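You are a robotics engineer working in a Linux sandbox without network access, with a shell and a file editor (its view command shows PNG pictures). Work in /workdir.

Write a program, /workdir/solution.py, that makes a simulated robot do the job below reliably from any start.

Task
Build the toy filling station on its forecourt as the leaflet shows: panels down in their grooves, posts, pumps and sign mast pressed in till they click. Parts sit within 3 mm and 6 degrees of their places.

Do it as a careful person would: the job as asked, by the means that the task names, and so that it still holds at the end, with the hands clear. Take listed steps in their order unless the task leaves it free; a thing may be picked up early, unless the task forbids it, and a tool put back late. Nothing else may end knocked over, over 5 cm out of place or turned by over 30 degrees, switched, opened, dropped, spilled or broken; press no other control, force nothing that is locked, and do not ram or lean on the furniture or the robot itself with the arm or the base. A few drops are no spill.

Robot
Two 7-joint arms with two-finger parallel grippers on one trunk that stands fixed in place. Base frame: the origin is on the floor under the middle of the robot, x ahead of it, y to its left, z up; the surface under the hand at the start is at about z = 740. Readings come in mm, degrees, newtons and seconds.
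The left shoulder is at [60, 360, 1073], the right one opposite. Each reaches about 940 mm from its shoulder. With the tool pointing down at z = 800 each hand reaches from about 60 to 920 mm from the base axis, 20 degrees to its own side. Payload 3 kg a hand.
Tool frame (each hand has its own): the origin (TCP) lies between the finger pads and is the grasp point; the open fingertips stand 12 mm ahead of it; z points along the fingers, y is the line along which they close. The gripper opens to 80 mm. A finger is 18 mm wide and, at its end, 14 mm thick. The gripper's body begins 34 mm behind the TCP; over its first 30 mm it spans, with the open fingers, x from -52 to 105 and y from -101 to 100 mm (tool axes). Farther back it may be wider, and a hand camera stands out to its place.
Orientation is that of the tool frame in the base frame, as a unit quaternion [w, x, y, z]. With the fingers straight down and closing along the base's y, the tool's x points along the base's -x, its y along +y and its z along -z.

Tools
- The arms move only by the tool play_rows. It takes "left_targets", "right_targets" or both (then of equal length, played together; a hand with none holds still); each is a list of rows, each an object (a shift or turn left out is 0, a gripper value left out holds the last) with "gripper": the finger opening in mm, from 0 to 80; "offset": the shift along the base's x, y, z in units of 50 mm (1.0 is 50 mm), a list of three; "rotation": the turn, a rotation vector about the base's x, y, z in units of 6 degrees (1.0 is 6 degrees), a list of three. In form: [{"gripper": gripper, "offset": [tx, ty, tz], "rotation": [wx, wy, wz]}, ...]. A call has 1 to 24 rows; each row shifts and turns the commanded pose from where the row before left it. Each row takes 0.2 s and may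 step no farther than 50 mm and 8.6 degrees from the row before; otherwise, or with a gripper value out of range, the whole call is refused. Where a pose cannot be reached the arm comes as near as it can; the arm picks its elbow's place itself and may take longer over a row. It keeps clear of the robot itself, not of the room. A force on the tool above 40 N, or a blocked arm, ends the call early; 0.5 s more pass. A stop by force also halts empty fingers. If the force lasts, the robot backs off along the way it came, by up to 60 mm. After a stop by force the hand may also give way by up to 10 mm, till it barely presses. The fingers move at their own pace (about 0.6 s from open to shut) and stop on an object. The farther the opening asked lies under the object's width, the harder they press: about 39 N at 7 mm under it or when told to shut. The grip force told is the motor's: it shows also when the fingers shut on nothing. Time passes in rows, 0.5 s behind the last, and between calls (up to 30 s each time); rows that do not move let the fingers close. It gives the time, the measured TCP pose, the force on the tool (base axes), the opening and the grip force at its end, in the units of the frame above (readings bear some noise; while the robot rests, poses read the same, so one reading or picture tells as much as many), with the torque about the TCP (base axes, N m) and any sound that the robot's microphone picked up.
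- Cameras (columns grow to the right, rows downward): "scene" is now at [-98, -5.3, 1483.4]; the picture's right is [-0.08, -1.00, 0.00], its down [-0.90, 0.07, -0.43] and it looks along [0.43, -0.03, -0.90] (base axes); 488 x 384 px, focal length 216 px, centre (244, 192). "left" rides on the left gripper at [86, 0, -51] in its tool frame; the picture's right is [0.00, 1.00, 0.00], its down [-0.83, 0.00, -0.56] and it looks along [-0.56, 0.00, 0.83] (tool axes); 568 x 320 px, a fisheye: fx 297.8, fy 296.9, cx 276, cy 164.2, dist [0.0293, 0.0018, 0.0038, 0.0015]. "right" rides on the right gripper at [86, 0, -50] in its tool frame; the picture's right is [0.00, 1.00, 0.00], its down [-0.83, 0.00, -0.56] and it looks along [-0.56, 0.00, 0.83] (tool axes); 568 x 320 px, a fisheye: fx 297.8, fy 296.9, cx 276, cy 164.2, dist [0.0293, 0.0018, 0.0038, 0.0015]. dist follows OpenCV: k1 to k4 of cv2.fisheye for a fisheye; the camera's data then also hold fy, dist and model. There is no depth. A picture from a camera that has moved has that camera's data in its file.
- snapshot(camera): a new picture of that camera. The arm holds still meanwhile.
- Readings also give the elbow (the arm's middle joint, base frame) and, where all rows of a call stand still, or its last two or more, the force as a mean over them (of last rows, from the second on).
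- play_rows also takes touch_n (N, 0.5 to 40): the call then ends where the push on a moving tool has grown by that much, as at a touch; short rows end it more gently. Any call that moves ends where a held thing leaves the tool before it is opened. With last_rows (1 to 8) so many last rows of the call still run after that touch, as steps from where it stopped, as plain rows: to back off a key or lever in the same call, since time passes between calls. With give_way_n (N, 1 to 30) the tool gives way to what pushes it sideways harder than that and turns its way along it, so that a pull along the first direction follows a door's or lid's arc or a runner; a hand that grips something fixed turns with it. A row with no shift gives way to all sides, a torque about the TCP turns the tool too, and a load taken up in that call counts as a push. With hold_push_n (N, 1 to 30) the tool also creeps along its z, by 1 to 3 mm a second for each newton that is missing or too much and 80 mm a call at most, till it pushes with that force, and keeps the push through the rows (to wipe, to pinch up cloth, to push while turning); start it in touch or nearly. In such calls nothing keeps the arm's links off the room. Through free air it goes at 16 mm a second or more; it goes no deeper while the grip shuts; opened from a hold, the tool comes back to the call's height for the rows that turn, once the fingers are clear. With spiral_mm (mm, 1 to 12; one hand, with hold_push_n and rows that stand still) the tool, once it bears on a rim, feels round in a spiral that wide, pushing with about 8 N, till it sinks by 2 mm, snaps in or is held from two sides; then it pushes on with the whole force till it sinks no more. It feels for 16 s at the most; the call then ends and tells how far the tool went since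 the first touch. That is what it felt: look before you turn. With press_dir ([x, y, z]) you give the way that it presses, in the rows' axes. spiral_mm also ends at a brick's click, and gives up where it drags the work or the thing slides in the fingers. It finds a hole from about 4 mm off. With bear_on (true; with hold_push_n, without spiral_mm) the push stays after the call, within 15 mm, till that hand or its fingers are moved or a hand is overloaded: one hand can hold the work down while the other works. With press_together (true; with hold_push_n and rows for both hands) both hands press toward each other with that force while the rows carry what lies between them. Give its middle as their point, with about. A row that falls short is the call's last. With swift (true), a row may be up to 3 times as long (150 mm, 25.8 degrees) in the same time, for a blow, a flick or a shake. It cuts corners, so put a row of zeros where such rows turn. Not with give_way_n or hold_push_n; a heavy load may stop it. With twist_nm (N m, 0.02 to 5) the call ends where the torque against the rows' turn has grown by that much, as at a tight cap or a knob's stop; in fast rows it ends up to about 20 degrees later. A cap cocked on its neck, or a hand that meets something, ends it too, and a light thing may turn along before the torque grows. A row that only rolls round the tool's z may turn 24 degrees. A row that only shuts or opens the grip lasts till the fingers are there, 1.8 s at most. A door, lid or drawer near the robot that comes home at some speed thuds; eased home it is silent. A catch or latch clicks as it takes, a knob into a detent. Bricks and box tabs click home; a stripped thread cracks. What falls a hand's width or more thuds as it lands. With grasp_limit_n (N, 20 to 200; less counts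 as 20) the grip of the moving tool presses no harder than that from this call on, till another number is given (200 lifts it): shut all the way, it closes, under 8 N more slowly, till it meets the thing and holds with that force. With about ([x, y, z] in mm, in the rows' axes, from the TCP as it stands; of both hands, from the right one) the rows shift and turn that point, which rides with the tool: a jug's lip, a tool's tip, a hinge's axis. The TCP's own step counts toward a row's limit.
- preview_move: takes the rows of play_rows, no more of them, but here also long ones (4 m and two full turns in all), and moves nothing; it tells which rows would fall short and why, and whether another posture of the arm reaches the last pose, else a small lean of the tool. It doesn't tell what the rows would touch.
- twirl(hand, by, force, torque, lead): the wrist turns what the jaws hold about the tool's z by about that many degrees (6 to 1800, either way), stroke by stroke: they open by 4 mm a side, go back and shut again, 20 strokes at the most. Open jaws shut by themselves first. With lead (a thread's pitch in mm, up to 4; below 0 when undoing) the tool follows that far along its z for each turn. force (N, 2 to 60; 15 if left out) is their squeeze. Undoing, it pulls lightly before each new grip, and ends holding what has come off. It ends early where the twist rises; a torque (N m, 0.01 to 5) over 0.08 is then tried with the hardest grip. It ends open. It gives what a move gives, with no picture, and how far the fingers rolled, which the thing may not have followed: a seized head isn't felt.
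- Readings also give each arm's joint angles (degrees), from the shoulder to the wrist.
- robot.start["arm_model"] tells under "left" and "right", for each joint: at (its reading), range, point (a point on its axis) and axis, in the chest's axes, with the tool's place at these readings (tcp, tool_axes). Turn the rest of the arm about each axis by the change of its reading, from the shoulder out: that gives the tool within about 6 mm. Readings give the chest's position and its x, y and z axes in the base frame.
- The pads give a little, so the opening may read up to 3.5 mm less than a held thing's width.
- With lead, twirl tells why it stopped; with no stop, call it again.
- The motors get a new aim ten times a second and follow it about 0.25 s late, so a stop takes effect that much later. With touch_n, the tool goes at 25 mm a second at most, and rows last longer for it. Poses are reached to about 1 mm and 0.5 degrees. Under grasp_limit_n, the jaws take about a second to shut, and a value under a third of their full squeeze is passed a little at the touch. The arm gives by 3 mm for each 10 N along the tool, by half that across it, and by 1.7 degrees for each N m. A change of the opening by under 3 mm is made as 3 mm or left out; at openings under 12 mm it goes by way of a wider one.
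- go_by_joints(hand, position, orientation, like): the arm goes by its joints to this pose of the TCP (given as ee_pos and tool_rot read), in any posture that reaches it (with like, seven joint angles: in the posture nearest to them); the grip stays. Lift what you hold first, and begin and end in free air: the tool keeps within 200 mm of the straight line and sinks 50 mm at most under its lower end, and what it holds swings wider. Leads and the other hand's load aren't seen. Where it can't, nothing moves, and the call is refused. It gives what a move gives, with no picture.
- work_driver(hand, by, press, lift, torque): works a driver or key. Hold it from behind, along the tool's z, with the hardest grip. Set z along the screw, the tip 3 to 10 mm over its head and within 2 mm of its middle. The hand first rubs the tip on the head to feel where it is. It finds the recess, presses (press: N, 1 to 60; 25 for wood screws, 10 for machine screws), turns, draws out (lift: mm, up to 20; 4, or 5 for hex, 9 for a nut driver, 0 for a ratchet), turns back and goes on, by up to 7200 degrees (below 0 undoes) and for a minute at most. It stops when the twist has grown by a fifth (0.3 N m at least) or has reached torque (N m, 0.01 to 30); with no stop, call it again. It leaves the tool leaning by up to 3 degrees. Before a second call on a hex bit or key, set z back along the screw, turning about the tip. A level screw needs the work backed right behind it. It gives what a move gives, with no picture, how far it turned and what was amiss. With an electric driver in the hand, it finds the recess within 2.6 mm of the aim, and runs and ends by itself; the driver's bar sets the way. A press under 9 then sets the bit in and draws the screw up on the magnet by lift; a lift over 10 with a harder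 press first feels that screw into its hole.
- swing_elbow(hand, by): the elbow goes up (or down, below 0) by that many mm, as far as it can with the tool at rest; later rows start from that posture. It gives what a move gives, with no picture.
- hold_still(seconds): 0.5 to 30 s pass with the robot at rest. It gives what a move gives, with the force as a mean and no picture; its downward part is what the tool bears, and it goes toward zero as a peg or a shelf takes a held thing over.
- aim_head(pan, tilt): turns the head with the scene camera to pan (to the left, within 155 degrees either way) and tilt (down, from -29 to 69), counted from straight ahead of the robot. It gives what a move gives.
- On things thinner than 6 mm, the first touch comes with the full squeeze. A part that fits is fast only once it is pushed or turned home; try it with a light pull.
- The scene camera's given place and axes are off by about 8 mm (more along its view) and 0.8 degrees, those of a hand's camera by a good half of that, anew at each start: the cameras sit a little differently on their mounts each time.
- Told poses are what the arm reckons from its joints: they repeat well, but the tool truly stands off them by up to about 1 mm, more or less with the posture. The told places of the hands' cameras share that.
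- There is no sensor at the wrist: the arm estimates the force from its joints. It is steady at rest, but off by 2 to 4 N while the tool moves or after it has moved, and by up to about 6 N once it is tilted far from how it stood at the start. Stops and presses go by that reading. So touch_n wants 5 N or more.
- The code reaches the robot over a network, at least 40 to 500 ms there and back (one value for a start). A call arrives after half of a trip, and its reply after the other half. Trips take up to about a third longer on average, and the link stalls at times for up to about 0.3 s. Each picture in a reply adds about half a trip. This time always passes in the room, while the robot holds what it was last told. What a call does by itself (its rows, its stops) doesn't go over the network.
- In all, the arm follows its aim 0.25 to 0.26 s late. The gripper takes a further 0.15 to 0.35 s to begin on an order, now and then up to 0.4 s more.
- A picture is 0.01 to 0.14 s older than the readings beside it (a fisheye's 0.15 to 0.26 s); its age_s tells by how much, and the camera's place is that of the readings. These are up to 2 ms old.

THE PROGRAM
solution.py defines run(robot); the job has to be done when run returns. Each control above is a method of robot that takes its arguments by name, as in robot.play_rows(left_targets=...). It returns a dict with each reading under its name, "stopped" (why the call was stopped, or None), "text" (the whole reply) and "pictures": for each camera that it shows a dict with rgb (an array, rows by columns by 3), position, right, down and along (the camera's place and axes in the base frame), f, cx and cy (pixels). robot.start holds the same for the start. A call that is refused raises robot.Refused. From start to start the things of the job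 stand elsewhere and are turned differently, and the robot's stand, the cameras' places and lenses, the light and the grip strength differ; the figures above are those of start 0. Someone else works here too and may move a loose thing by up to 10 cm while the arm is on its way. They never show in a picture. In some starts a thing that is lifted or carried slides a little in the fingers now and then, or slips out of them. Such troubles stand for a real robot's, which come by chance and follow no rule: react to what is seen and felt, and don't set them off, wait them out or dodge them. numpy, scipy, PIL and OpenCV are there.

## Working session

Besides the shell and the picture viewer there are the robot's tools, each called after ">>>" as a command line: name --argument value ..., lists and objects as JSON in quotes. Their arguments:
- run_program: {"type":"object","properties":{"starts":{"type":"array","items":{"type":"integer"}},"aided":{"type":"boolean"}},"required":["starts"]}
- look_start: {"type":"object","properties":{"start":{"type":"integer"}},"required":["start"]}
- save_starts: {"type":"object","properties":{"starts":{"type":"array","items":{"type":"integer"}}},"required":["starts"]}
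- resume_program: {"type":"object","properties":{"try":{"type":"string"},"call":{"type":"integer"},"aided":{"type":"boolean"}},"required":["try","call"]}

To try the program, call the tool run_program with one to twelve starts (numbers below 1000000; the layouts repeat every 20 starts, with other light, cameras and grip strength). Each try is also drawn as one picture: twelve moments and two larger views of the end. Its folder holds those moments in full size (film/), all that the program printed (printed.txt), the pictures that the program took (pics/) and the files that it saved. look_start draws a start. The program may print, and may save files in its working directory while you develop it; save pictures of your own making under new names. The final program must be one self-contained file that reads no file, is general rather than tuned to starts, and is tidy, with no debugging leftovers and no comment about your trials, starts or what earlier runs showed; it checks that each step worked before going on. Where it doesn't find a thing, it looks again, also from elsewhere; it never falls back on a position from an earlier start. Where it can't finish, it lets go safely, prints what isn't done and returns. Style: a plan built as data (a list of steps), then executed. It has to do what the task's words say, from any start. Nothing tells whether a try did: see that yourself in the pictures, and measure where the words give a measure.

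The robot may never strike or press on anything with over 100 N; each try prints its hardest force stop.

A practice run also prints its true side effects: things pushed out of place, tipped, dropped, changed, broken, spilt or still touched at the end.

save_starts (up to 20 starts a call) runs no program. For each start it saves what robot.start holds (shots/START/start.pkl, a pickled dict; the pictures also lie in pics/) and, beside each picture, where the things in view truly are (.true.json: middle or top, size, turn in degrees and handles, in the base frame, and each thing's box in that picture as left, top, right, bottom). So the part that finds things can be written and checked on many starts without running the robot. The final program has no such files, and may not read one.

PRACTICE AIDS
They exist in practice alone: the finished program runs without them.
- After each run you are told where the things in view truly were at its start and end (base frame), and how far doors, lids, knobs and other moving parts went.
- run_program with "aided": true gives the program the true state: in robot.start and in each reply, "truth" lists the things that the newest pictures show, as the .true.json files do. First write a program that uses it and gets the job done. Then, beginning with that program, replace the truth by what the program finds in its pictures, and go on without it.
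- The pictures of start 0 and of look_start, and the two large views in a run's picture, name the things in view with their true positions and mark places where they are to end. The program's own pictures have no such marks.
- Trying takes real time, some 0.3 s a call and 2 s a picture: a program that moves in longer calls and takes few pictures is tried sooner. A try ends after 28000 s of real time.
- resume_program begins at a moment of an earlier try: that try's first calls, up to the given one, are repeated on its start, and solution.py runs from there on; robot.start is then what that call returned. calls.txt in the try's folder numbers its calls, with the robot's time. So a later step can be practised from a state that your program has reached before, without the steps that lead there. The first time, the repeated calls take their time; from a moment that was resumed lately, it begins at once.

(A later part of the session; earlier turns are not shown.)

```bash
cd /workdir && cat src/g_site.py src/h_route.py
```

```text
# ---------------------------------------------------------------- knowing where things are

class Site:
    """The kit on the table as far as it is known, and the means to learn more."""

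    SEARCH = [(290, 40), (290, -120), (30, -140), (-250, -10), (0, 50), (470, -40), (-250, -170), (-440, -20),
              (260, 190), (-200, 190), (170, -260), (-60, -280), (450, -220), (450, 160)]

    def __init__(self, robot, parts):
        self.robot, self.parts = robot, parts
        readings = dict(robot.start)
        self.left, self.right = self.arms = [Arm(name, robot, readings) for name in ("left", "right")]
        self.court, self.holders, self.ground, self.backdrop = (
            Body(shape(), None) for shape in (forecourt_shape, holders_shape, ground_shape, backdrop_shape))
        self.ceiling = 870.0

    def other(self, arm):
        return self.right if arm is self.left else self.left

    def holder(self, part):
        return next((arm for arm in self.arms if arm.part is part), None)

    def things(self, but=None):
        """What stands on the board."""
        parts = [p for p in self.parts if p.pose is not None and p is not but and not self.holder(p)]
        return [self.court, self.holders, *parts]

    def park(self, arm):
        parked = shift(430, 400 * arm.side, self.ceiling + 160) @ DOWN
        if not arm.is_at(parked, 10.0, 5.0):
            arm.travel(parked, self.ceiling)

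    def go(self, arm, target, opening=None):
        """Sends one arm to a pose, with the other out of its way."""
        self.park(self.other(arm))
        arm.travel(target, self.ceiling, opening)

    def peer(self, arm, spot, distance, yaw=0.0, tilt=30.0):
        """Takes a picture of a spot, from as near to the wished side as the arm reaches."""
        stands = []
        for less_yaw, less_tilt in itertools.product((0, 0.35, 0.7), (0, 10, 20, 35, 50)):
            tool = turn("z", yaw * (1 - less_yaw)) @ turn("y", tilt - less_tilt) @ DOWN
            camera = tool @ arm.camera
            tool = shift(*(spot - distance * camera[:3, 2] - camera[:3, 3])) @ tool
            tool = shift(z=max(self.ceiling - min(b.corners[:, 2].min() for b in arm.bodies(tool)), 0)) @ tool
            near = min(clearance(arm.bodies(tool), [self.backdrop]), 10.0)
            stands.append((less_yaw + less_tilt / 30 + (10 - near) / 5, tool))
        costs = arm.chain.solve([tool for _, tool in stands])[1] + [cost for cost, _ in stands]
        self.go(arm, stands[costs.argmin()][1], None if arm.part else 80)
        return arm.look()

    def find_forecourt(self):
        """Finds the forecourt with the head's camera, then with a hand's."""
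        for arm in self.arms:
            self.park(arm)
        for pan, tilt in ((0, 55), (20, 45), (-20, 45)):
            self.robot.aim_head(pan=pan, tilt=tilt)
            alike, at = rough_forecourt(View(self.robot.snapshot(camera="scene")["pictures"]["scene"]), 755.0)
            if alike < 0.25:
                continue
            self.backdrop.pose = at
            view = self.peer(self.left, at[:3, 3], 300)
            starts = [shift(x, y, 7) @ at for x in range(-42, 43, 14) for y in range(-14, 15, 14)]
            if best_fit([view], self.court, starts, (10, 10, 10, 1, 1, 3), (9, 5, 3)) > 0.45:
                return view
        raise Trouble("the forecourt was not found")

    def calibrate(self, arm):
        """Learns how a hand's camera sits on its mount, from pictures of the forecourt."""
        views = []
        freedoms = [Freedom([self.court], (8, 8, 8, 0.3, 0.3, 2)), Freedom(views, (4, 4, 5, 0.6, 0.6, 0.6))]
        for distance, yaw, tilt in ((240, 0, 30), (220, 0, -10), (220, 50, 5), (200, -20, 15), (220, -75, 15)):
            views.append(self.peer(arm, self.court.middle, distance, yaw * arm.side, tilt))
            (share, _), = fit(views, [self.court], freedoms, (12, 7, 4, 2), self.things(self.court))
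            arm.mount = twist(freedoms[1].shift)
        if share < 0.5:
            raise Trouble(f"the {arm.name} camera's pictures do not match the forecourt")
        arm.forecourt = self.court.pose

    def survey(self):
        self.find_forecourt()
        for arm in self.arms:
            self.settle_board()
            self.calibrate(arm)
        self.settle_board()
        self.search(self.parts)

    def settle_board(self):
        """Puts the board, and the parts in its holders, where the forecourt shows it to be."""
        level = shift(*self.court.pose[:3, 3]) @ turn("z", heading(self.court.pose))
        self.holders.pose = self.ground.pose = self.backdrop.pose = level
        self.ceiling = level[2, 3] + 115
        for part in self.parts:
            if part.holder is not None:
                part.pose = level @ part.holder

    def refit_forecourt(self, arm, view):
        """Fits the forecourt, with what is built on it, to one picture."""
        built = [p for p in self.parts if p.placed]
        for body in (*built, self.court):
            body.pose = arm.forecourt @ inv(self.court.pose) @ body.pose
        freedom = Freedom([self.court, *built], (1.5, 1.5, 0.7, 0.15, 0.15, 0.5), self.court.pose)
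        others = [b for b in self.things() if b not in freedom.things] + [a.part for a in self.arms if a.part]
        return fit([view], freedom.things, [freedom], (6, 3, 2), others)[0][0]

    def refit_lying(self, part, view, starts):
        """Fits a part that lies or stands somewhere; it may be propped up on something."""
        others, frame = self.things(part), shift(*apply(starts[0], part.shape.middle))
        share = best_fit([view], part, starts, (4, 4, 0.5, 0.3, 0.3, 6), (7, 4, 2), others, frame)
        flat = part.pose
        if best_fit([view], part, [flat], (4, 4, 4, 8, 8, 4), (6, 4, 3, 2), others, shift(*part.middle)) < share + 0.1:
            part.pose = flat
        return best_fit([view], part, [part.pose], np.zeros(6), (2,), others)

    def refit_held(self, arm, view):
        """Fits a held part, which can have slid only along the pads."""
        part, others = arm.part, self.things()
        expected = view.tool @ inv(arm.grip.pose)
        share = best_fit([view], part, [expected], (0.7, 0.4, 0.7, 0.2, 0.5, 0.2), (4, 3, 2), others, view.tool)
        firm = part.pose
        slides = [(0, 0, 0)] if share > 0.7 else itertools.product((-4, 0, 4), (-6, 0, 6), (-10, 0, 10))
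        starts = [view.tool @ shift(x, 0, z) @ turn("y", angle) @ inv(view.tool) @ firm for x, z, angle in slides]
        slid = best_fit([view], part, starts, (5, 0.3, 5, 0.2, 8, 0.2), (8, 5, 3, 2), others, view.tool)
        if slid < share + 0.04:
            part.pose = firm
        arm.grip = Grip(inv(part.pose) @ view.tool, arm.grip.width)
        return max(share, slid)

    def refit_offered(self, giver, taker):
        """Gives the pose of a held part as the other hand sees it."""
        part = giver.part
        own, view = giver.look(), taker.look()
        self.refit_held(giver, own)
        view.screens += giver.bodies(own.tool)[:2]
        if best_fit([view], part, [part.pose], (1.5, 1.5, 1.5, 0.7, 0.7, 0.7), (8, 5, 3, 2), (), shift(*part.middle)) < 0.35:
            raise Trouble("the other hand doesn't see it")
        return part.pose

    def notice(self, view):
        """Checks the parts that wait their turn against a picture, and looks for the missing ones."""
        waiting = [p for p in self.parts if not p.placed and not self.holder(p)]
        for part in waiting:
            if part.pose is not None and view.shows(part, self.things(part)):
                before = part.pose
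                share = self.refit_lying(part, view, [before])
                if share < 0.55:
                    part.pose = before
                if share < 0.3:
                    part.lose()
        for part in waiting:
            if part.pose is None:
                starts = sightings(view, part, self.things(), self.ground)
                if not starts or self.refit_lying(part, view, starts) < 0.55 or not view.shows(part, []) \
                        or clearance([part], self.things(part)) < -3:
                    part.pose = None

    def search(self, wanted):
        """Looks over the table till the wanted parts are found, first where they were last."""
        last = [apply(inv(self.ground.pose), p.last)[:2] for p in wanted if p.pose is None and p.last is not None]
        for x, y in [*last, *self.SEARCH]:
            if all(p.pose is not None for p in wanted):
                break
            arm = self.left if x < -40 else self.right
            self.notice(self.peer(arm, apply(self.ground.pose, (x, y, -SLAB)), 290))


# ---------------------------------------------------------------- choosing grips

HOVER = 55.0


class Hold:
    """An arm's grip on a part at some pose, with the cost of the posture and the grip."""

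    def __init__(self, arm, grip, at, cost=0.0):
        self.arm, self.grip, self.at, self.cost = arm, grip, at, cost
        self.tool = at @ grip.pose
        self.crowding, self.opening = None, min(grip.width + 14, 80)


def holds(arm, grips, poses):
    """The grips that the arm can reach from above, on a part at any of the poses."""
    found = [Hold(arm, g, at) for at in poses for g in grips if lean(at @ g.pose) < 42]
    if found:
        for hold, cost in zip(found, arm.chain.solve([h.tool for h in found])[1]):
            across = max(50 - arm.side * hold.tool[1, 3], 0)
            hold.cost = cost + hold.grip.cost + (lean(hold.tool) / 20) ** 2 + (across / 170) ** 2
    return [h for h in found if h.cost < 12]


def crowding(site, part, hold):
    """The cost of how near the hand comes to things, on its way to the hold and away; inf if it hits."""
    if hold.crowding is not None:
        return hold.crowding
    hold.crowding, things = np.inf, site.things(part)
    itself = Body(part.shape, hold.at)
    near = [hold.tool @ shift(z=-back) for back in (0, 15, 35, HOVER)]
    stations = near + [shift(z=up) @ hold.tool for up in (12, 30)]
    for some in (stations[:1], stations):
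        hands = [Body(HAND, tool) for tool in some]
        hand = min(clearance(hands, [*things, site.ground], 12.0), clearance(hands[:1], [itself], 12.0) + 3)
        if hand < 3:
            return np.inf
    fingers = []
    for spare, cost in ((14, 0.0), (7, 0.5)):
        opening = min(max(hold.grip.width + spare, 13), 80)
        wide = [Body(fingers_shape(round(opening)), tool) for tool in stations]
        shut = [Body(fingers_shape(round(hold.grip.width)), hold.tool)]
        least = min(clearance(wide + shut, things, 5.0), clearance(wide[:len(near)], [itself], 5.0) + 2)
        if least > 0.7 and clearance(wide[:1], [site.ground], 5.0) > 0.7:
            fingers.append((cost + 0.4 * (5 - min(least, 5)), opening))
    if fingers:
        cost, hold.opening = min(fingers)
        hold.crowding = cost + 0.2 * (12 - hand) + 0.1 * (10 - clearance(hands, [site.backdrop], 10.0))
    return hold.crowding


def meeting(site, part, giver, taker):
    """The cost of passing the part from one hold to the other, and its pose for that."""
    pointing = {hold.arm: hold.grip.pose[:3, 2] for hold in (giver, taker)}
    if not -0.9 < pointing[site.left] @ pointing[site.right] < 0.6:
        return np.inf, None
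    least = 15.0
    for one, two in ((giver, taker), (taker, giver)):
        fixed = [Body(HAND, one.grip.pose), Body(fingers_shape(round(one.grip.width)), one.grip.pose)]
        for back in (0, 25):
            tool = two.grip.pose @ shift(z=-back)
            moving = [Body(HAND, tool), Body(fingers_shape(round(min(two.grip.width + 14, 80))), tool)]
            least = clearance(fixed, moving, least)
            if least < 4:
                return np.inf, None
    up, left = -unit(pointing[site.left] + pointing[site.right]), unit(pointing[site.right] - pointing[site.left])
    upright = inv(pose(part.shape.middle, np.column_stack([np.cross(left, up), left, up])))
    poses, costs = [], []
    for (x, cost), swing, tilt in itertools.product(((170, 0.0), (60, 0.3)), (0, -30, 30), (0, -25, -45)):
        at = turn("z", swing) @ turn("y", tilt) @ upright
        at = shift(*apply(site.ground.pose, (x, -20, 0))[:2]) @ at
        lowest = min(Body(HAND, at @ hold.grip.pose).corners[:, 2].min() for hold in (giver, taker))
        poses.append(shift(z=site.ceiling - min(lowest, -part.shape.radius)) @ at)
        costs.append(cost)
    for hold in (giver, taker):
        costs = costs + hold.arm.chain.solve([at @ hold.grip.pose for at in poses])[1]
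    return 3 + costs.min() + 0.15 * (15 - least), poses[costs.argmin()]


def route(site, part):
    """The best way to get a part to its place: the hold that takes it, the one that puts it down,
    and its pose for a hand-over between them, or None where one hand does both."""
    goals = [site.court.pose @ part.place @ twin for twin in part.twins]
    holder = site.holder(part)
    if holder:
        takes = [Hold(holder, holder.grip, part.pose)]
        takes[0].crowding = 0.0
    else:
        takes = [hold for arm in site.arms for hold in holds(arm, part.grips, [part.pose])]
    puts = [hold for arm in site.arms for hold in holds(arm, [arm.grip] if arm is holder else part.grips, goals)]
    pairs = [(take.cost + put.cost, take, put) for take in takes for put in puts if take.arm is not put.arm]
    pairs = [(cost + 3, take, put) for cost, take, put in pairs]
    pairs += [(take.cost + put.cost + apart(take.tool, put.tool)[1] / 200, take, put)
              for take in takes for put in puts if take.arm is put.arm and take.grip is put.grip]
    least, best, meetings = np.inf, None, 0
    for cost, take, put in sorted(pairs, key=lambda pair: pair[0]):
        if cost >= least or (best and meetings > 60):
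            break
        for hold in (take, put):
            cost += crowding(site, part, hold) if cost < least else 0
        at = None
        if cost < least and take.arm is not put.arm:
            extra, at = meeting(site, part, take, put)
            cost, meetings = cost + extra - 3, meetings + (at is not None)
        if cost < least:
            least, best = cost, (take, put, at)
    if not best:
        raise Trouble("no way was found to hold it")
    return best
```

```bash
cd /workdir && cat src/i_job.py dev/lib.py dev/replay.py dev/hook.py dev/trace1.py dev/t_plan.py dev/build.sh dev/show.sh
```

```text
# ---------------------------------------------------------------- doing the steps

def take(site, part, hold):
    """Picks the part up, unless a close look shows that it lies otherwise than was thought."""
    arm = hold.arm
    site.go(arm, hold.tool @ shift(z=-HOVER), hold.opening)
    site.notice(arm.look())
    if part.pose is None or not part.is_near(part.pose, hold.at, 5, 5):
        return
    fresh = Hold(arm, hold.grip, part.pose)
    if crowding(site, part, fresh) == np.inf:
        return
    arm.follow([fresh.tool @ shift(z=-25)], pace=8.0, opening=fresh.opening)
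    if arm.follow([fresh.tool], pace=5.0, touch_n=12) or not arm.shut_on(part, hold.grip):
        arm.open(fresh.opening)
        arm.follow([fresh.tool @ shift(z=-HOVER)], pace=10.0)
        raise Trouble("the fingers did not get hold of it")
    arm.grip = Grip(centred(inv(fresh.at) @ arm.tool, hold.grip.pose), hold.grip.width)
    arm.follow([shift(z=20) @ arm.tool], pace=5.0)
    arm.follow([shift(z=HOVER) @ arm.tool], pace=15.0, rest=2)
    if site.refit_held(arm, arm.look()) < 0.35:
        raise Trouble("it doesn't sit in the fingers as it should")


def centred(grip, planned):
    """A grip as it is once the pads have squared the part between them."""
    off = inv(planned) @ grip
    return planned @ shift(off[0, 3], 0, off[2, 3]) @ turn("y", rotvec(off)[1])


def pass_on(site, part, giver, taker, at):
    """Passes the held part to the other hand."""
    old, new = giver.arm, taker.arm
    site.park(new)
    new.travel(at @ taker.grip.pose @ shift(z=-170), site.ceiling, min(taker.grip.width + 14, 80))
    old.travel(at @ old.grip.pose, site.ceiling)
    new.follow([part.pose @ taker.grip.pose @ shift(z=-HOVER + 10)], pace=20.0, rest=2)
    seen = site.refit_offered(old, new)
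    if new.follow([seen @ taker.grip.pose], pace=5.0, touch_n=10) or not new.shut_on(part, taker.grip):
        new.open(min(taker.grip.width + 14, 80))
        new.follow([new.tool @ shift(z=-170)], pace=15.0)
        raise Trouble("the other hand did not get hold of it")
    new.grip = Grip(centred(inv(seen) @ new.tool, taker.grip.pose), taker.grip.width)
    old.open(min(old.grip.width + 14, 80))
    old.follow([old.tool @ shift(z=-30), old.tool @ shift(z=-150)], pace=15.0)
    new.play([{}])
    if site.refit_held(new, new.look()) < 0.35:
        raise Trouble("it doesn't sit in the fingers as it should")


def put(site, part, hold):
    """Brings the held part into its place and presses it home."""
    arm = hold.arm
    place = inv(site.court.pose) @ hold.at

    def above(height):
        return site.court.pose @ place @ shift(z=height) @ arm.grip.pose

    def height():
        return (inv(site.court.pose @ place) @ part.pose)[2, 3]

    site.go(arm, above(part.lead + 18))
    for attempt in range(5):
        view = arm.look()
        site.refit_held(arm, view)
        site.refit_forecourt(arm, view)
        arm.follow([above(part.lead + 8)], pace=4.0)
        arm.follow([above(part.lead + 2)], pace=3.0)
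        stopped = arm.follow([above(part.lead - 4)], pace=2.0, touch_n=8)
        trace("enter", part, arm, height(), above(height()), stopped)
        if height() > part.lead - 2.2 and attempt:
            arm.play([{}], hold_push_n=8, spiral_mm=3, press_dir=[0, 0, -1])
            trace("spiral", part, arm, height(), above(height()), arm.readings["text"][:300])
        if height() < part.lead - 2.2:
            break
        arm.follow([above(part.lead + 14)], pace=4.0, rest=2)
    else:
        raise Trouble("it would not enter its place")
    arm.heard = ""
    stopped = arm.follow([shift(z=1.5 - height()) @ arm.tool], pace=4.0, touch_n=15)
    trace("down", part, arm, height(), above(height()), stopped)
    start, aim = height(), 0.0
    for step in (7.0, 2.5, 2.5, 2.0) if part.clicks else (3.5,):
        stopped = arm.push((0, 0, -step))
        aim -= step
        trace("press", part, arm, height(), above(height()), stopped)
        if stopped or "snap" in arm.heard:
            break
    if not stopped:
        arm.push((0, 0, height() - start - aim - 0.5))
    arm.open(hold.opening)
    part.placed = True
    arm.follow([arm.tool @ shift(z=-20)], pace=5.0)
    arm.follow([arm.tool @ shift(z=20 - HOVER)], pace=12.0, rest=2)
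    part.pose = site.court.pose @ place
    view = arm.look()
    site.refit_forecourt(arm, view)
    share = best_fit([view], part, [part.pose], (2, 2, 3, 2, 2, 2), (6, 4, 2), site.things(part))
    print("   sits", round(share, 2), p6(inv(site.court.pose @ place) @ part.pose))
    part.pose = site.court.pose @ place


def trace(what, part, arm, height, target, note):
    print("   ", what, f"h={height:.1f}", "off", (arm.tool - target)[:2, 3], rotvec(arm.tool @ inv(target)), "F", arm.read("ft_force"), "gap", arm.gap, note or "")


def do_step(site, part):
    """Gets one part into its place, taking up the work again after a mishap."""
    for _ in range(14):
        try:
            site.search([part])
            if part.pose is None:
                raise Trouble("it was not found")
            first, last, at = route(site, part)
            if not site.holder(part):
                take(site, part, first)
            elif at is not None:
                pass_on(site, part, first, last, at)
            else:
                put(site, part, last)
                return True
        except Trouble as trouble:
            print(f"{part.name}: {trouble}")
    return False


def run(robot):
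    plan = leaflet()
    site = Site(robot, plan)
    site.survey()
    for part in plan:
        print(part.name, site.left.readings["t"])
        if not do_step(site, part):
            break
    for arm in site.arms:
        site.park(arm)
import glob,pickle,os
for _f in sorted(glob.glob('/workdir/src/*.py')): exec(compile(open(_f).read(),_f,'exec'))
def load(run):
    L=pickle.load(open(glob.glob(f'/workdir/runs/{run:03d}_*/log.pkl')[0],'rb'))
    return [(t,c,o['pictures'][c],o) for t,c,o,*_ in L]
def save(n,im): cv2.imwrite(n,np.clip(im,0,255).astype(np.uint8)[...,::-1])
def overlay(view,bodies,others=(),sc=3,crop=True,reach=2,size=None,pad=12):
    im=cv2.resize(view.rgb,None,fx=sc,fy=sc,interpolation=cv2.INTER_CUBIC).clip(0,255).astype(np.uint8)
    allp=[]
    for b in bodies:
        e=find_edges(view,b,[*bodies,*others],reach)
        if not e: continue
        p=view.project(apply(b.pose,e['point'])); allp.append(p)
        for q,f,o in zip(p,e['found'],e['offset']):
            col=(255,0,255) if f and abs(o)<1 else (0,255,255)
            cv2.circle(im,tuple(np.round(((q+.5)*sc-.5)*16).astype(int)),16,col,-1,cv2.LINE_AA,4)
    if crop and allp:
        p=np.vstack(allp); a=np.maximum(p.min(0)-pad,0)*sc; b=(p.max(0)+pad)*sc
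        im=im[int(a[1]):int(b[1]),int(a[0]):int(b[0])]
    return np.ascontiguousarray(im[::-1,::-1])
def tile(ims,cols,name='/tmp/m.png'):
    rows=[ims[i:i+cols] for i in range(0,len(ims),cols)]
    W=max(sum(i.shape[1]+4 for i in r) for r in rows); H=sum(max(i.shape[0] for i in r)+4 for r in rows)
    M=np.zeros((H,W,3),np.uint8); y=0
    for r in rows:
        x=0
        for i in r: M[y:y+i.shape[0],x:x+i.shape[1]]=i; x+=i.shape[1]+4
        y+=max(i.shape[0] for i in r)+4
    save(name,M); print(M.shape)
def p6(T): return np.round(np.r_[T[:3,3],rotvec(T)],2)
def line_report(views,body,others=(),reach=2):
    acc={}
    for v in views:
        e=find_edges(v,body,[body,*others],reach)
        if not e: continue
        P=apply(body.pose,e['point']); pix=v.project(P)
        sl=np.stack([((v.project(apply(body.pose,e['point']+0.1*d))-pix)*e['across']).sum(1)/.1 for d in np.eye(3)],1)
        for l,f,o,s,c in zip(e['line'],e['found'],e['offset'],sl,e['colour']):
            if f: acc.setdefault(l,[]).append((o,*s,c!='crease'))
    return {l:np.array(a) for l,a in acc.items()}
np.set_printoptions(suppress=True,linewidth=160)
NOM=pose((86,0,-50.5),np.array([[0,-.828,-.5607],[1,0,0],[0,-.5607,.828]]))
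def mkview(p,mount=np.eye(4),gap=80):
    v=View(p,mount); v.screens=[Body(fingers_shape(gap),v.told@inv(NOM))]; return v
M0={'right':twist(np.array([-1.59,-1.11,-1.53,0.71,0.62,0.06])),'left':twist(np.array([-1.13,-1.96,6.18,-0.07,-0.11,0.15]))}
def report(views,body,others=(),reach=2):
    rep=line_report(views,body,others,reach); seen=set(body.shape.line)
    for l in sorted(rep):
        a=rep[l]; ln=body.shape.lines[l]
        if len(a)<4: continue
        if ln[4]<0:
            A=np.c_[a[:,1:4]@ln[2],a[:,1:4]@ln[3]]
        else: A=np.c_[a[:,1:4]@ln[2],a[:,1:4]@ln[3]]
        x=np.linalg.solve(A.T@A+0.03*len(a)*np.eye(2),A.T@a[:,0])
        print(' ',ln[5][:4],np.round((ln[0]+ln[1])/2,1),np.round(ln[2],1),'%.2f'%x[0],np.round(ln[3],1),'%.2f'%x[1],'px %.2f sd %.2f n %d'%(a[:,0].mean(),(a[:,0]-A@x).std(),len(a)))
def dimfit(build,par,groups,oth=(),iters=5,sig=1.5):
    """groups: list of (body, views)"""
    names=list(par); x=np.array([par[n] for n in names],float); x0=x.copy()
    for it in range(iters):
        reach=4 if it<2 else 2
        rows=[];res=[];wts=[]
        for gi,(b,vs,arg) in enumerate(groups):
            b.shape=build(arg,**dict(zip(names,x)))
            fit(vs,[b],[Freedom([b],[2,2,2,2,2,2])],(reach,),oth)
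            pert=[Body(build(arg,**dict(zip(names,x+0.002*d))),b.pose) for d in np.eye(len(x))]
            for v in vs:
                e=find_edges(v,b,[b,*oth],reach)
                if not e: continue
                P=apply(b.pose,e['point']); pix=v.project(P); J=np.zeros((len(P),len(x)+6*len(groups)))
                for k,pb in enumerate(pert):
                    q=visible_edges(v,pb,[pb,*oth])['point']
                    dd=norm(q[None]-e['point'][:,None],axis=2); q=q[dd.argmin(1)]
                    J[:,k]=np.where(dd.min(1)<0.01,((v.project(apply(b.pose,q))-pix)*e['across']).sum(1)/0.002,0)
                sl=np.stack([((v.project(P+0.1*d)-pix)*e['across']).sum(1)/.1 for d in np.eye(3)],1)
                J[:,len(x)+6*gi:len(x)+6*gi+6]=Freedom([b],[1]*6).effect(b,P,sl)
                rows.append(J);res.append(e['offset']);wts.append(e['weight']/(1+(e['offset']/(reach*.5))**2)/.3**2)
        J=np.vstack(rows);r=np.concatenate(res);w=np.concatenate(wts)
        H=J.T@(J*w[:,None])+np.eye(J.shape[1])/sig**2; g=J.T@(r*w); g[:len(x)]-=(x-x0)/sig**2
        d=np.linalg.solve(H,g); x+=d[:len(x)]
    print({n:(round(float(a),2),round(float(s),2)) for n,a,s in zip(names,x,np.sqrt(np.diag(inv(H))))},'rms',np.sqrt((w*r*r).sum()/w.sum()).round(2),[np.round(b.middle,2) for b,_,_ in groups],[np.round(b.pose[:3,3],2) for b,_,_ in groups])
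def lying(c,yaw,zc,side=False):  # yaw: direction of part's top
    return shift(*c)@turn('z',yaw-90)@turn('x',-90)@(turn('z',90) if side else np.eye(4))@shift(z=-zc)
def wire(view,body,im,sc,col=(255,0,255)):
    for c,pl in zip(body.shape.pieces,body.shape.planes):
        on=np.abs(c@pl[:,:3].T+pl[:,3])<0.01
        for i,j in itertools.combinations(range(len(pl)),2):
            e=c[on[:,i]&on[:,j]]
            if len(e)==2:
                p=view.project(apply(body.pose,np.linspace(e[0],e[1],8)))
                if np.abs(p).max()<3000: cv2.polylines(im,[np.round(((p+.5)*sc-.5)*16).astype(np.int32)],False,col,1,cv2.LINE_AA,4)
def big(view,sc): return cv2.resize(view.rgb,None,fx=sc,fy=sc,interpolation=cv2.INTER_CUBIC).clip(0,255).astype(np.uint8)

import sys; sys.path.insert(0,'/workdir/dev'); import replay as RP
class Fake:
    def __init__(s,st): s.start=st
class Run:
    def __init__(s,run):
        s.d,s.log=RP.calls(run); s.states=pickle.load(open(s.d+'/states.pkl','rb'))
        s.snaps=[i for i,c in enumerate(s.log) if c[0]=='snapshot']
    def site(s,n,after=True):
        st=s.states[n if after else n-1]; site=Site(Fake(RP.decode(s.log[0][2])),leaflet())
        site.court.pose=st['court']; site.ground.pose=site.holders.pose=site.backdrop.pose=st['ground']
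        if st['ground'] is not None: site.ceiling=st['ground'][2,3]+115
        for p,(T,pl) in zip(site.parts,st['parts']): p.pose,p.placed=T,pl
        k=max(i for i in range(n) if 'left_ee_pos' in s.log[i][2]); site.left.readings.update(s.log[k][2])
        for a in site.arms:
            A=st['arms'][a.name]; a.mount,a.forecourt=A['mount'],A['forecourt']
            a.part=None if A['part'] is None else site.parts[A['part']]; a.grip=A['grip'] and Grip(*A['grip'])
        arm=site.left if s.log[n][1]['camera']=='left' else site.right
        view=s.view(site,n)
        if arm.part: arm.part.pose=view.tool@inv(arm.grip.pose)
        return site,arm,view
    def view(s,site,n):
        arm=site.left if s.log[n][1]['camera']=='left' else site.right
        site.robot.snapshot=lambda camera: RP.decode(s.log[n][2])
        return arm.look()
    def show(s,n,which=None,sc=2,pad=25,after=True):
        site,arm,view=s.site(n,after); al=site.things()+[a.part for a in site.arms if a.part]
        B=[site.parts[i] for i in which] if which is not None else [b for b in al if b is not site.holders]
        im=overlay(view,B,[b for b in al if b not in B],sc=sc,pad=pad,crop=which is not None); cv2.putText(im,str(n),(2,14),0,.5,(255,255,0),1); return im
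"""Replays a run's own solution.py against its log; keeps views and bodies at each fit."""
import pickle, glob, sys, copy, io, contextlib, numpy as np, cv2
def calls(run):
    d=glob.glob(f'/workdir/runs/{run}*')[0]; f=open(d+'/log.pkl','rb'); out=[]
    try:
        while True: out.append(pickle.load(f))
    except EOFError: pass
    return d,out
def decode(o):
    o=dict(o)
    if o.get('pictures'): o['pictures']={c:{**p,'rgb':cv2.imdecode(p['rgb'],1)} for c,p in o['pictures'].items()}
    return o
class End(BaseException): pass
class Replay:
    class Refused(Exception): pass
    def __init__(s,log,stop): s.log=log; s.n=0; s.start=decode(log[0][2]); s.stop=stop
    def __getattr__(s,name):
        def call(**kw):
            s.n+=1
            if s.n>=len(s.log) or s.n>s.stop: raise End()
            assert s.log[s.n][0]==name,(s.n,name,s.log[s.n][0])
            if s.log[s.n][2].get('truth'): s.truth=s.log[s.n][2]['truth']
            return decode(s.log[s.n][2])
        return call
def extract(run):
    """Saves, for each picture, the state of the world before it and before the next call."""
    d,log=calls(run); G={'__name__':'sol'}; exec(compile(open(d+'/solution.py').read(),'sol','exec'),G)
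    R=Replay(log,10**9); rec={}; sites=[]
    init=G['Site'].__init__
    def i2(s,*a): init(s,*a); sites.append(s)
    G['Site'].__init__=i2
    def state():
        s=sites[0]
        return dict(court=s.court.pose,ground=s.ground.pose,parts=[(p.pose,p.placed) for p in s.parts],
            arms={a.name:dict(mount=a.mount,camera=a.camera,forecourt=a.forecourt,part=a.part and s.parts.index(a.part),grip=a.grip and (a.grip.pose,a.grip.width),gap=a.gap,tool=a.tool) for a in s.arms})
    ga=Replay.__getattr__
    def g2(s,name):
        c=ga(s,name)
        def call(**kw):
            if sites and (name=='snapshot' or log[s.n][0]=='snapshot'): rec[s.n]=state()
            return c(**kw)
        return call
    Replay.__getattr__=g2
    with contextlib.redirect_stdout(io.StringIO()):
        try: G['run'](R)
        except End: pass
    pickle.dump(rec,open(d+'/states.pkl','wb'))
if __name__=='__main__': extract(sys.argv[1])


# ======== development hooks
import pickle as _pk, time as _time
np.set_printoptions(suppress=True, precision=2, linewidth=170)
class _Log:
    def __init__(s, robot):
        s._r = robot; s.start = robot.start; s.Refused = robot.Refused; s.n = 0
        s.f = open('log.pkl', 'wb'); s._put('start', {}, robot.start)
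    def _put(s, name, kw, o):
        o = dict(o)
        if o.get('pictures'):
            o['pictures'] = {c: {**p, 'rgb': cv2.imencode('.png', p['rgb'])[1]} for c, p in o['pictures'].items()}
        _pk.dump((name, kw, o), s.f); s.f.flush()
    def __getattr__(s, name):
        def call(**kw):
            o = getattr(s._r, name)(**kw); s.n += 1; s._put(name, kw, o)
            if o.get('truth'): s.truth = o['truth']
            if o.get('stopped') or o.get('heard'): print(f'   [{s.n}] {name} stopped={o.get("stopped")} heard={o.get("heard")}')
            return o
        return call
def p6(T): return np.round(np.r_[T[:3, 3], rotvec(T)], 2)
_run = run
def run(robot):
    global LOG
    LOG = robot if type(robot).__name__ == 'Replay' else _Log(robot)
    t = _time.process_time()
    try: _run(LOG)
    finally: print('calls', LOG.n, 'cpu', round(_time.process_time() - t))
def _trace(cls, name, show):
    f = getattr(cls, name)
    def g(*a, **k):
        r = f(*a, **k)
        text = show(r, *a, **k)
        if text: print(f'   [{LOG.n}] {name}', text)
        return r
    setattr(cls, name, g)
_trace(Site, 'refit_lying', lambda r, s, p, v, st: f'{p.name} {r:.2f} n={len(st)} {p.middle} d={norm(p.middle-v.pose[:3,3]):.0f}' if r<0.6 or len(st)>1 else '')
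_trace(Site, 'refit_forecourt', lambda r, s, a, v: f'{r:.2f} {p6(inv(a.forecourt)@s.court.pose)}')
_trace(Site, 'calibrate', lambda r, s, a: f'{a.name} {p6(a.mount)} {p6(a.forecourt)}')
_trace(Site, 'refit_offered', lambda r, s, g, t: f'{p6(inv(g.tool @ inv(g.grip.pose)) @ r)}')
_rh = Site.refit_held
def _refit_held(s, arm, view):
    g = arm.grip.pose; r = _rh(s, arm, view)
    print(f'   [{LOG.n}] held {r:.2f} moved {p6(inv(arm.grip.pose) @ g)} gap {arm.gap}')
    return r
Site.refit_held = _refit_held
def _hs(h): return f'{h.arm.name} w{h.grip.width} at{np.round(h.grip.pose[:3,3])} z{np.round(h.tool[:3,2],1)} yaw{heading(h.tool@DOWN):.0f} c{h.cost:.1f}+{h.crowding:.1f}'
_rt = route
def route(site, part):
    t = _time.process_time(); r = _rt(site, part)
    print(f'   [{LOG.n}] route {_time.process_time()-t:.1f}s', _hs(r[0]) if not site.holder(part) else '', '->', _hs(r[1]), '' if r[2] is None else f'meet {apply(r[2], part.shape.middle)}')
    return r
exec(open('/workdir/dev/lib.py').read())
import json,time,sys
class Fake:
    def __init__(s,st): s.start=st
def mksite(n):
    st=pickle.load(open(f'/workdir/shots/{n}/start.pkl','rb'))
    T={x['name']:x for x in json.load(open(f'/workdir/shots/{n}/pics/000_scene.true.json'))['things']}
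    site=Site(Fake(st),leaflet()); b=T['filling station kit board']['centre']
    site.court.pose=shift(b[0]+15,b[1]+20,762)@turn('z',-90); site.settle_board()
    for p,nm in zip(site.parts[7:],('red shop roof','yellow sign mast','red toy fuel pump','green toy fuel pump','black toy ramp')):
        t=T[nm]; att=turn('z',t['yaw'])
        if t['tilt']>45: att=turn('z',t['yaw']+180)@ON_BACK if t['foot_top_z'][1]<773 else turn('z',t['yaw']+180)@ON_SIDE
        p.pose=lay(p.shape,att,np.array(t['centre']),site.ground)
    return site
def hs(h): return f'{h.arm.name[0]} w{h.grip.width} at{np.round(h.grip.pose[:3,3])} lean{lean(h.tool):.0f} yaw{heading(h.tool@DOWN):.0f} c{h.cost:.1f}+{h.crowding:.1f}'
if __name__=='__main__':
  for n in map(int,sys.argv[2:]):
    site=mksite(n); print('start',n)
    for i,p in enumerate(site.parts):
        t=time.time()
        if i>=int(sys.argv[1]):
          try:
            a,b,at=route(site,p); print(f' {p.name:12s}{time.time()-t:4.1f}s',hs(a),'->',hs(b),'' if at is None else 'meet %.1f %s'%(meeting(site,p,a,b)[0],np.round(apply(at,p.shape.middle))))
          except Trouble as e: print(' ',p.name,'FAIL',e,round(time.time()-t,1))
        p.pose=site.court.pose@p.place; p.placed=True
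cd /workdir; cat src/*.py dev/hook.py dev/trace1.py $@ > solution.py; python -c "import solution"
sed -e 's/; the commanded pose now lies.*got//' -e 's/the force on the tool changed by as much as was asked/TOUCH/' -e 's/ heard=None//' -e 's/stopped=None//' $1/printed.txt | cut -c1-${2:-170}
```

```bash
cd /workdir && ls runs runs/010* runs/010*/film | head -70; cat lay.py | head -30; sh dev/show.sh runs/010_start4 200 | head -150
```

```text
runs:
002_start1
003_start0
004_start0
005_start0
006_start0
007_start0
008_start0
009_start1
009_start6
009_start7
010_start4

runs/010_start4:
calls.txt
film
film.png
log.pkl
pics
printed.txt
solution.py
states.pkl

runs/010_start4/film:
00_0s.png
01_21s.png
02_60s.png
03_82s.png
04_121s.png
05_151s.png
06_214s.png
07_287s.png
08_398s.png
09_496s.png
10_651s.png
11_723s.png
import json,pickle
for s in range(20):
    t=json.load(open(f'shots/{s}/pics/000_scene.true.json'))['things']
    st=pickle.load(open(f'shots/{s}/start.pkl','rb'))
    b=[x for x in t if 'board' in x['name']][0]
    c=b['centre']
    out=[]
    for x in t:
        n=x['name']
        if 'size' not in x: print('  NOSIZE',x); continue
        if 'post' in n or 'panel' in n or 'board' in n: continue
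        out.append(f"{n.replace('toy ','').replace('fuel ','').replace('filling station ','')[-10:]}({x['centre'][0]-c[0]:.0f},{x['centre'][1]-c[1]:.0f},{x['centre'][2]:.0f},y{x['yaw']:.0f},t{x['tilt']})")
    print(s,c,b['yaw'],' '.join(out))
    pp=[(x['name'][:3],x['centre'][0]-c[0],x['centre'][1]-c[1],x['yaw']) for x in t if 'size' in x and ('post' in x['name'] or 'panel' in x['name'])]
    if s==0 or pp!=p0: print('    ',pp)
    if s==0:p0=pp
   [24] calibrate left [ 4.21 -0.1   1.13 -0.07  0.1   0.75] [505.2   -9.45 761.31   0.02   0.16 -90.02]
   [41] calibrate right [-2.79 -1.22 -5.48 -0.1   0.17 -0.3 ] [504.44  -9.84 760.72  -0.01   0.18 -89.92]
   [44] refit_lying roof 0.78 n=2 [ 551.4  -425.62  760.68] d=307
   [44] refit_lying sign mast 0.65 n=4 [ 452.18 -189.37  753.61] d=317
   [44] refit_lying green pump 0.48 n=6 [ 552.33 -204.66  756.58] d=302
   [44] refit_lying ramp 0.67 n=4 [ 359.65 -260.1   756.32] d=330
   [47] refit_lying red pump 0.65 n=6 [ 334.81 -137.5   756.6 ] d=331
   [47] refit_lying ramp 0.74 n=4 [ 359.04 -259.15  756.9 ] d=288
   [50] refit_lying ramp 0.56 n=1 [ 359.59 -259.1   756.99] d=356
   [55] refit_lying blue window 0.58 n=1 [500.53 301.02 781.11] d=261
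   [60] refit_lying green pump 0.66 n=6 [ 552.61 -204.46  756.6 ] d=343
post 1 106.9
   [60] route 0.7s left w16.0 at[ 0.  0. 59.] z[-0.2  0.  -1. ] yaw-1 c0.4+0.0 -> left w16.0 at[ 0.  0. 59.] z[-0.2  0.  -1. ] yaw0 c0.3+0.0 
   [72] held 0.87 moved [-0.    0.6   0.22  0.1  -0.16  0.05] gap 15.6
   [72] route 0.4s  -> left w16.0 at[ 1. -0. 59.] z[-0.2  0.  -1. ] yaw0 c0.3+0.0 
   [75] held 0.87 moved [ 0.14  0.02 -0.12  0.03 -0.04  0.02] gap 15.6
   [75] refit_forecourt 0.94 [-0.07 -0.   -0.23 -0.01  0.04  0.02]
   [78] play_rows stopped=stopped in row 4 (left hand): TOUCH
    enter h=8.8 off [-0.25  0.19] [0.3  0.13 0.13] F [-1.8  0.4  0.5] gap 15.6 stopped in row 4 (left hand): TOUCH
   [80] held 0.87 moved [ 0.21 -0.   -0.06 -0.03 -0.17  0.01] gap 15.6
   [80] refit_forecourt 0.95 [-0.34  0.13 -0.02  0.03  0.04  0.1 ]
    enter h=9.5 off [0.61 0.01] [-0.01  0.01  0.07] F [-1.2  0.6  8.3] gap 15.6 
   [84] play_rows stopped=stopped in row 1 (left hand): it sank and bears again, or is held from two sides; the commanded pose is now the measured one
    spiral h=1.5 off [-2.08 -0.11] [-0.02 -1.14 -0.04] F [-0.9  0.6  3.3] gap 15.6 t: 148.2
left_ee_pos: [579.0, 92.1, 822.1]
left_tool_rot: [-0.08, -0.001, 0.997, 0.002]
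left_ft_force: [-0.9, 0.6, 3.3]
left_mean force: [-0.66, -0.21, 8.57]
left_wrist_torque: [-0.05, 0.15, 0.03]
left_finger_gap: 15.6
left_grip_force: 42.9
left_joint angles: [16.0, 31.6, 10.8, 112.8, -2.6, 44.4, 27
    down h=1.6 off [-1.98 -0.11] [-0.01 -1.14  0.07] F [-1.1  0.5  2.3] gap 15.6 
    press h=1.0 off [-1.08 -0.61] [-0.02 -0.91 -0.04] F [-5.3  2.7 16.9] gap 15.6 
   [87] play_rows  heard=snap
    press h=0.1 off [-0.28 -0.31] [-0.14 -1.03 -0.03] F [-3.4  1.1 17.7] gap 15.6 
   [92] refit_forecourt 0.94 [ 0.06 -0.27  0.08  0.03  0.02  0.15]
   sits 0.85 [ 0.27  0.04  0.77  0.44 -0.26 -0.4 ]
post 2 157.8
   [92] route 1.2s left w16.0 at[ 0.  0. 59.] z[-0.2  0.  -1. ] yaw-0 c0.8+0.0 -> left w16.0 at[ 0.  0. 59.] z[-0.2  0.  -1. ] yaw0 c0.4+0.0 
   [102] held 0.87 moved [-0.03  0.55 -0.57  0.19  0.24  0.03] gap 15.6
   [102] route 0.5s  -> left w16.0 at[ 1. -0. 59.] z[-0.2  0.  -1. ] yaw0 c0.4+0.0 
   [105] held 0.88 moved [ 0.15  0.07  0.46  0.08 -0.36 -0.  ] gap 15.6
   [105] refit_forecourt 0.94 [-0.08 -0.21  0.03 -0.01  0.02  0.2 ]
    enter h=4.6 off [-0.26  0.11] [0.3  0.01 0.01] F [-2.5  0.2  2.9] gap 15.6 
    down h=1.8 off [-0.15 -0.3 ] [0.3  0.01 0.01] F [-1.6 -0.2  3.3] gap 15.6 
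    press h=1.5 off [ 0.75 -0.3 ] [-0.05  0.12 -0.07] F [-5.4  3.9 18.3] gap 15.6 
   [111] play_rows  heard=snap
    press h=0.6 off [ 0.15 -0.4 ] [-0.17 -0.22 -0.06] F [-6.5  5.7 20.1] gap 15.6 
   [116] refit_forecourt 0.94 [-0.17  0.24 -0.02  0.08 -0.03  0.12]
   sits 0.79 [ 0.13 -0.42  1.46  0.34 -0.18  0.12]
post 3 193.2
   [116] route 1.1s left w16.0 at[ 0.  0. 59.] z[-0.2  0.  -1. ] yaw0 c1.2+0.0 -> left w16.0 at[ 0.  0. 59.] z[-0.2  0.  -1. ] yaw0 c0.3+0.0 
   [126] held 0.87 moved [-0.14  0.59  0.14  0.29 -0.14  0.06] gap 15.6
   [126] route 0.4s  -> left w16.0 at[ 1.  0. 60.] z[-0.2  0.  -1. ] yaw0 c0.3+0.0 
   [129] held 0.85 moved [ 0.11  0.03 -0.06  0.01 -0.09 -0.01] gap 15.6
   [129] refit_forecourt 0.96 [ 0.23  0.09  0.09 -0.02 -0.04  0.14]
   [132] play_rows stopped=stopped in row 3 (left hand): TOUCH
    enter h=9.0 off [0.38 0.38] [-0.03  0.15 -0.15] F [0.3 0.2 2.4] gap 15.6 stopped in row 3 (left hand): TOUCH
   [134] held 0.88 moved [ 0.03  0.02 -0.1   0.03  0.02 -0.01] gap 15.6
   [134] refit_forecourt 0.95 [0.15 0.38 0.11 0.01 0.   0.1 ]
   [137] play_rows stopped=stopped in row 4 (left hand): TOUCH
    enter h=9.3 off [-0.07  0.17] [ 0.15 -0.03  0.12] F [-1.5 -0.6  1.5] gap 15.6 stopped in row 4 (left hand): TOUCH
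    spiral h=1.1 off [ 0.34 -3.04] [ 2.1  -0.6   0.05] F [-1.1  5.6  8.6] gap 15.6 t: 243.0
left_ee_pos: [510.0, 88.6, 822.1]
left_tool_rot: [-0.086, -0.003, 0.996, 0.022]
left_ft_force: [-1.1, 5.6, 8.6]
left_mean force: [-1.06, 0.63, 8.98]
left_wrist_torque: [0.06, 0.15, -0.06]
left_finger_gap: 15.6
left_grip_force: 43.2
left_joint angles: [17.2, 25.0, 13.0, 124.6, -4.2, 41.0, 33
    down h=1.2 off [ 0.24 -3.04] [ 2.   -0.6   0.18] F [-0.9  5.2  6. ] gap 15.6 
   [140] play_rows  heard=snap
    press h=-0.3 off [ 0.24 -2.54] [ 1.78 -0.6   0.31] F [-5.5  9.4 21.7] gap 15.6 
   [145] refit_forecourt 0.94 [0.39 0.79 0.3  0.03 0.02 0.03]
   sits 0.84 [ 0.2  -0.41  1.53  0.5  -0.18 -0.02]
post 4 251.5
   [145] route 1.1s left w16.0 at[ 0.  0. 59.] z[-0.2  0.  -1. ] yaw-0 c1.4+0.0 -> left w16.0 at[ 0.  0. 59.] z[-0.2  0.  -1. ] yaw0 c0.3+0.0 
   [155] held 0.85 moved [-0.13  0.53 -0.71  0.34  0.03  0.07] gap 15.6
   [155] route 0.4s  -> left w16.0 at[ 1. -0. 58.] z[-0.2  0.  -1. ] yaw0 c0.4+0.0 
   [158] held 0.88 moved [-0.13  0.07 -0.4  -0.02  0.38 -0.  ] gap 15.6
   [158] refit_forecourt 0.92 [0.67 0.44 0.17 0.   0.02 0.03]
    enter h=5.8 off [-0.11 -0.03] [-0.    0.18 -0.17] F [-3.1 -0.2  3. ] gap 15.6 
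    down h=2.7 off [-0.11 -0.14] [-0.12 -0.05 -0.16] F [-0.9 -0.3  3.8] gap 15.6 
   [163] play_rows  heard=snap
    press h=1.6 off [-0.    0.16] [-0.12  0.29 -0.16] F [-4.8  3.6 20.5] gap 15.6 
   [168] refit_forecourt 0.92 [ 0.55  0.8   0.01  0.05 -0.    0.01]
   sits 0.82 [ 0.04  0.05  1.11  0.69 -0.13 -0.05]
yellow wall 287.0
   [168] route 0.3s left w4.0 at[ 0.  0. 60.] z[-0.  0. -1.] yaw-90 c0.1+0.0 -> left w4.0 at[ 0.  0. 60.] z[-0.  0. -1.] yaw-90 c0.1+0.0 
   [178] held 0.76 moved [-0.55  0.45 -0.58 -0.15  0.06  0.05] gap 3.5
   [178] route 0.1s  -> left w4.0 at[-0. -0. 60.] z[-0. -0. -1.] yaw-90 c0.1+0.0 
   [181] held 0.87 moved [-0.14 -0.01 -0.29  0.    0.18  0.15] gap 3.5
   [181] refit_forecourt 0.71 [ 0.35  0.63 -0.26  0.1   0.06 -0.02]
    enter h=64.4 off [-0.21 -0.42] [ 0.1  -0.38  0.17] F [ 1.2  0.3 -0.6] gap 3.5 
    down h=2.2 off [-0.32  0.2 ] [ 0.1  -0.38  0.25] F [ 0.5 -1.1  1.9] gap 3.5 
    press h=0.7 off [ 0.18 -0.71] [ 0.1  -0.38  0.17] F [-0.2  0.3  5.1] gap 3.5 
   [191] refit_forecourt 0.66 [-0.23  0.65 -0.24  0.12  0.05  0.05]
   sits 0.78 [ 0.39  0.17  1.17 -0.05  0.21  0.17]
blue window 322.3
   [191] route 0.3s left w4.0 at[ 0.  0. 60.] z[-0.  0. -1.] yaw-90 c0.1+0.0 -> left w4.0 at[ 0.  0. 60.] z[ 0.  0. -1.] yaw0 c0.1+0.0 
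   [201] held 0.68 moved [-5.28 -0.05  1.24  0.24 -2.92  0.19] gap 3.5
   [201] route 0.1s  -> left w4.0 at[-5.  0. 62.] z[-0.  0. -1.] yaw0 c0.1+0.0 
   [204] held 0.72 moved [-1.14 -0.27  2.17 -0.19  2.94  0.24] gap 3.5
   [204] refit_forecourt 0.90 [-0.37  0.3  -0.02  0.08 -0.03  0.06]
   [207] play_rows stopped=stopped in row 5 (left hand): TOUCH
    enter h=72.4 off [ 0.4  -0.42] [-0.15  0.05 -0.01] F [-0.1  0.1  2.6] gap 3.5 stopped in row 5 (left hand): TOUCH
   [209] held 0.73 moved [ 0.94 -0.09  0.24 -0.34  4.74  0.36] gap 3.5
   [209] refit_forecourt 0.93 [-0.13  0.26 -0.18  0.09 -0.    0.07]
    enter h=67.0 off [ 1.08 -0.54] [ 0.03  0.22 -0.14] F [2.5 0.4 6.6] gap 3.5 
   [213] play_rows stopped=stopped in row 1 (left hand): it sank and bears again, or is held from two sides; the commanded pose is now the measured one heard=pop
    spiral h=-1.2 off [ 0.77 -0.87] [-0.41 -1.85 -0.04] F [1.3 0.3 2.7] gap 3.5 t: 362.6
left_ee_pos: [540.9, 92.1, 824.2]
left_tool_rot: [0.059, -0.007, 0.998, -0.005]
left_ft_force: [1.3, 0.3, 2.7]
left_mean force: [1.0, -0.21, 2.71]
left_wrist_torque: [-0.23, 0.13, 0.03]
left_finger_gap: 3.5
left_grip_force: 42.8
left_joint angles: [8.0, 24.9, 19.0, 129.9, -28.0, 22.4, 51.5]
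    down h=1.5 off [ 0.57 -0.66] [-0.42 -2.31  0.07] F [ 2.6 -1.1 -0.2] gap 3.5 
    press h=-1.0 off [ 0.67 -0.97] [-0.42 -2.19  0.07] F [0.8 0.7 3.5] gap 3.5 
   [220] refit_forecourt 0.88 [-0.02  0.29 -0.01 -0.01  0.08 -0.  ]
   sits 0.77 [0.29 1.17 0.96 1.05 0.27 0.12]
red door 369.8
   [220] route 0.4s left w4.0 at[ 0.  0. 60.] z[-0.  0. -1.] yaw-90 c0.1+0.0 -> left w4.0 at[ 0.  0. 60.] z[-0.  0. -1.] yaw-90 c0.1+0.0 
   [230] held 0.74 moved [-0.58  0.5  -0.69 -0.19  0.18  0.08] gap 3.5
   [230] route 0.1s  -> left w4.0 at[-1. -0. 59.] z[-0. -0. -1.] yaw-90 c0.1+0.0 
   [233] held 0.84 moved [-0.    0.01 -0.15 -0.04  0.07  0.03] gap 3.5
   [233] refit_forecourt 0.83 [-0.15  0.39 -0.03  0.12  0.17  0.01]
    enter h=64.7 off [ 0.08 -0.12] [-0.09  0.14 -0.26] F [1.1 1.3 2.4] gap 3.5 
    down h=2.6 off [ 0.04 -0.13] [-0.09  0.14 -0.26] F [ 1.1 -0.4  0.1] gap 3.5 
    press h=0.8 off [ 0.14 -0.94] [-0.09 -0.18  0.22] F [ 2.  -1.3  4.2] gap 3.5 
   [243] refit_forecourt 0.82 [-0.22  0.44  0.04  0.17  0.18  0.05]
   sits 0.8 [-0.22 -0.21  1.38 -0.02 -0.21  0.21]
roof 405.1
   [243] route 0.4s right w15.9 at[ 0.  0. 25.] z[-0.  0. -1.] yaw14 c0.5+0.0 -> right w15.9 at[ 0.  0. 25.] z[ 0.  0. -1.] yaw90 c0.8+0.0 
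   [248] refit_lying green pump 0.59 n=1 [ 552.71 -203.43  756.67] d=292
   [255] held 0.76 moved [-0.56  0.16 -0.2   0.11  0.21 -0.07] gap 15.4
   [255] route 0.1s  -> right w15.9 at[ 0. -0. 26.] z[-0.  0. -1.] yaw90 c0.5+0.0 
   [258] held 0.75 moved [ 0.14 -0.04 -0.12 -0.16 -0.07 -0.07] gap 15.4
   [258] refit_forecourt 0.81 [-0.61 -0.15 -0.08  0.01 -0.12 -0.01]
    enter h=4.0 off [0.49 0.4 ] [ 0.04 -0.06  0.06] F [-1.9 -1.9  2. ] gap 15.4 
    down h=2.2 off [0.29 0.3 ] [-0.04  0.02  0.06] F [ 0.2 -0.3  3.1] gap 15.4 
    press h=1.8 off [0.3 0.1] [0.45 0.19 0.06] F [-0.6  0.   7.8] gap 15.4 
   [268] refit_forecourt 0.73 [-1.25  0.22  1.25  0.4  -0.01 -0.14]
   sits 0.82 [ 0.07  0.05  0.21  0.91 -0.32  0.07]
sign mast 442.4
   [268] route 5.6s right w13.5 at[ 0. -7.  6.] z[ 0.  0. -1.] yaw136 c0.2+0.0 -> left w14.2 at[ 0.  0. 85.] z[ 0.  0. -1.] yaw-90 c0.9+0.0 meet [ 484.68 -179.87  940.07]
```

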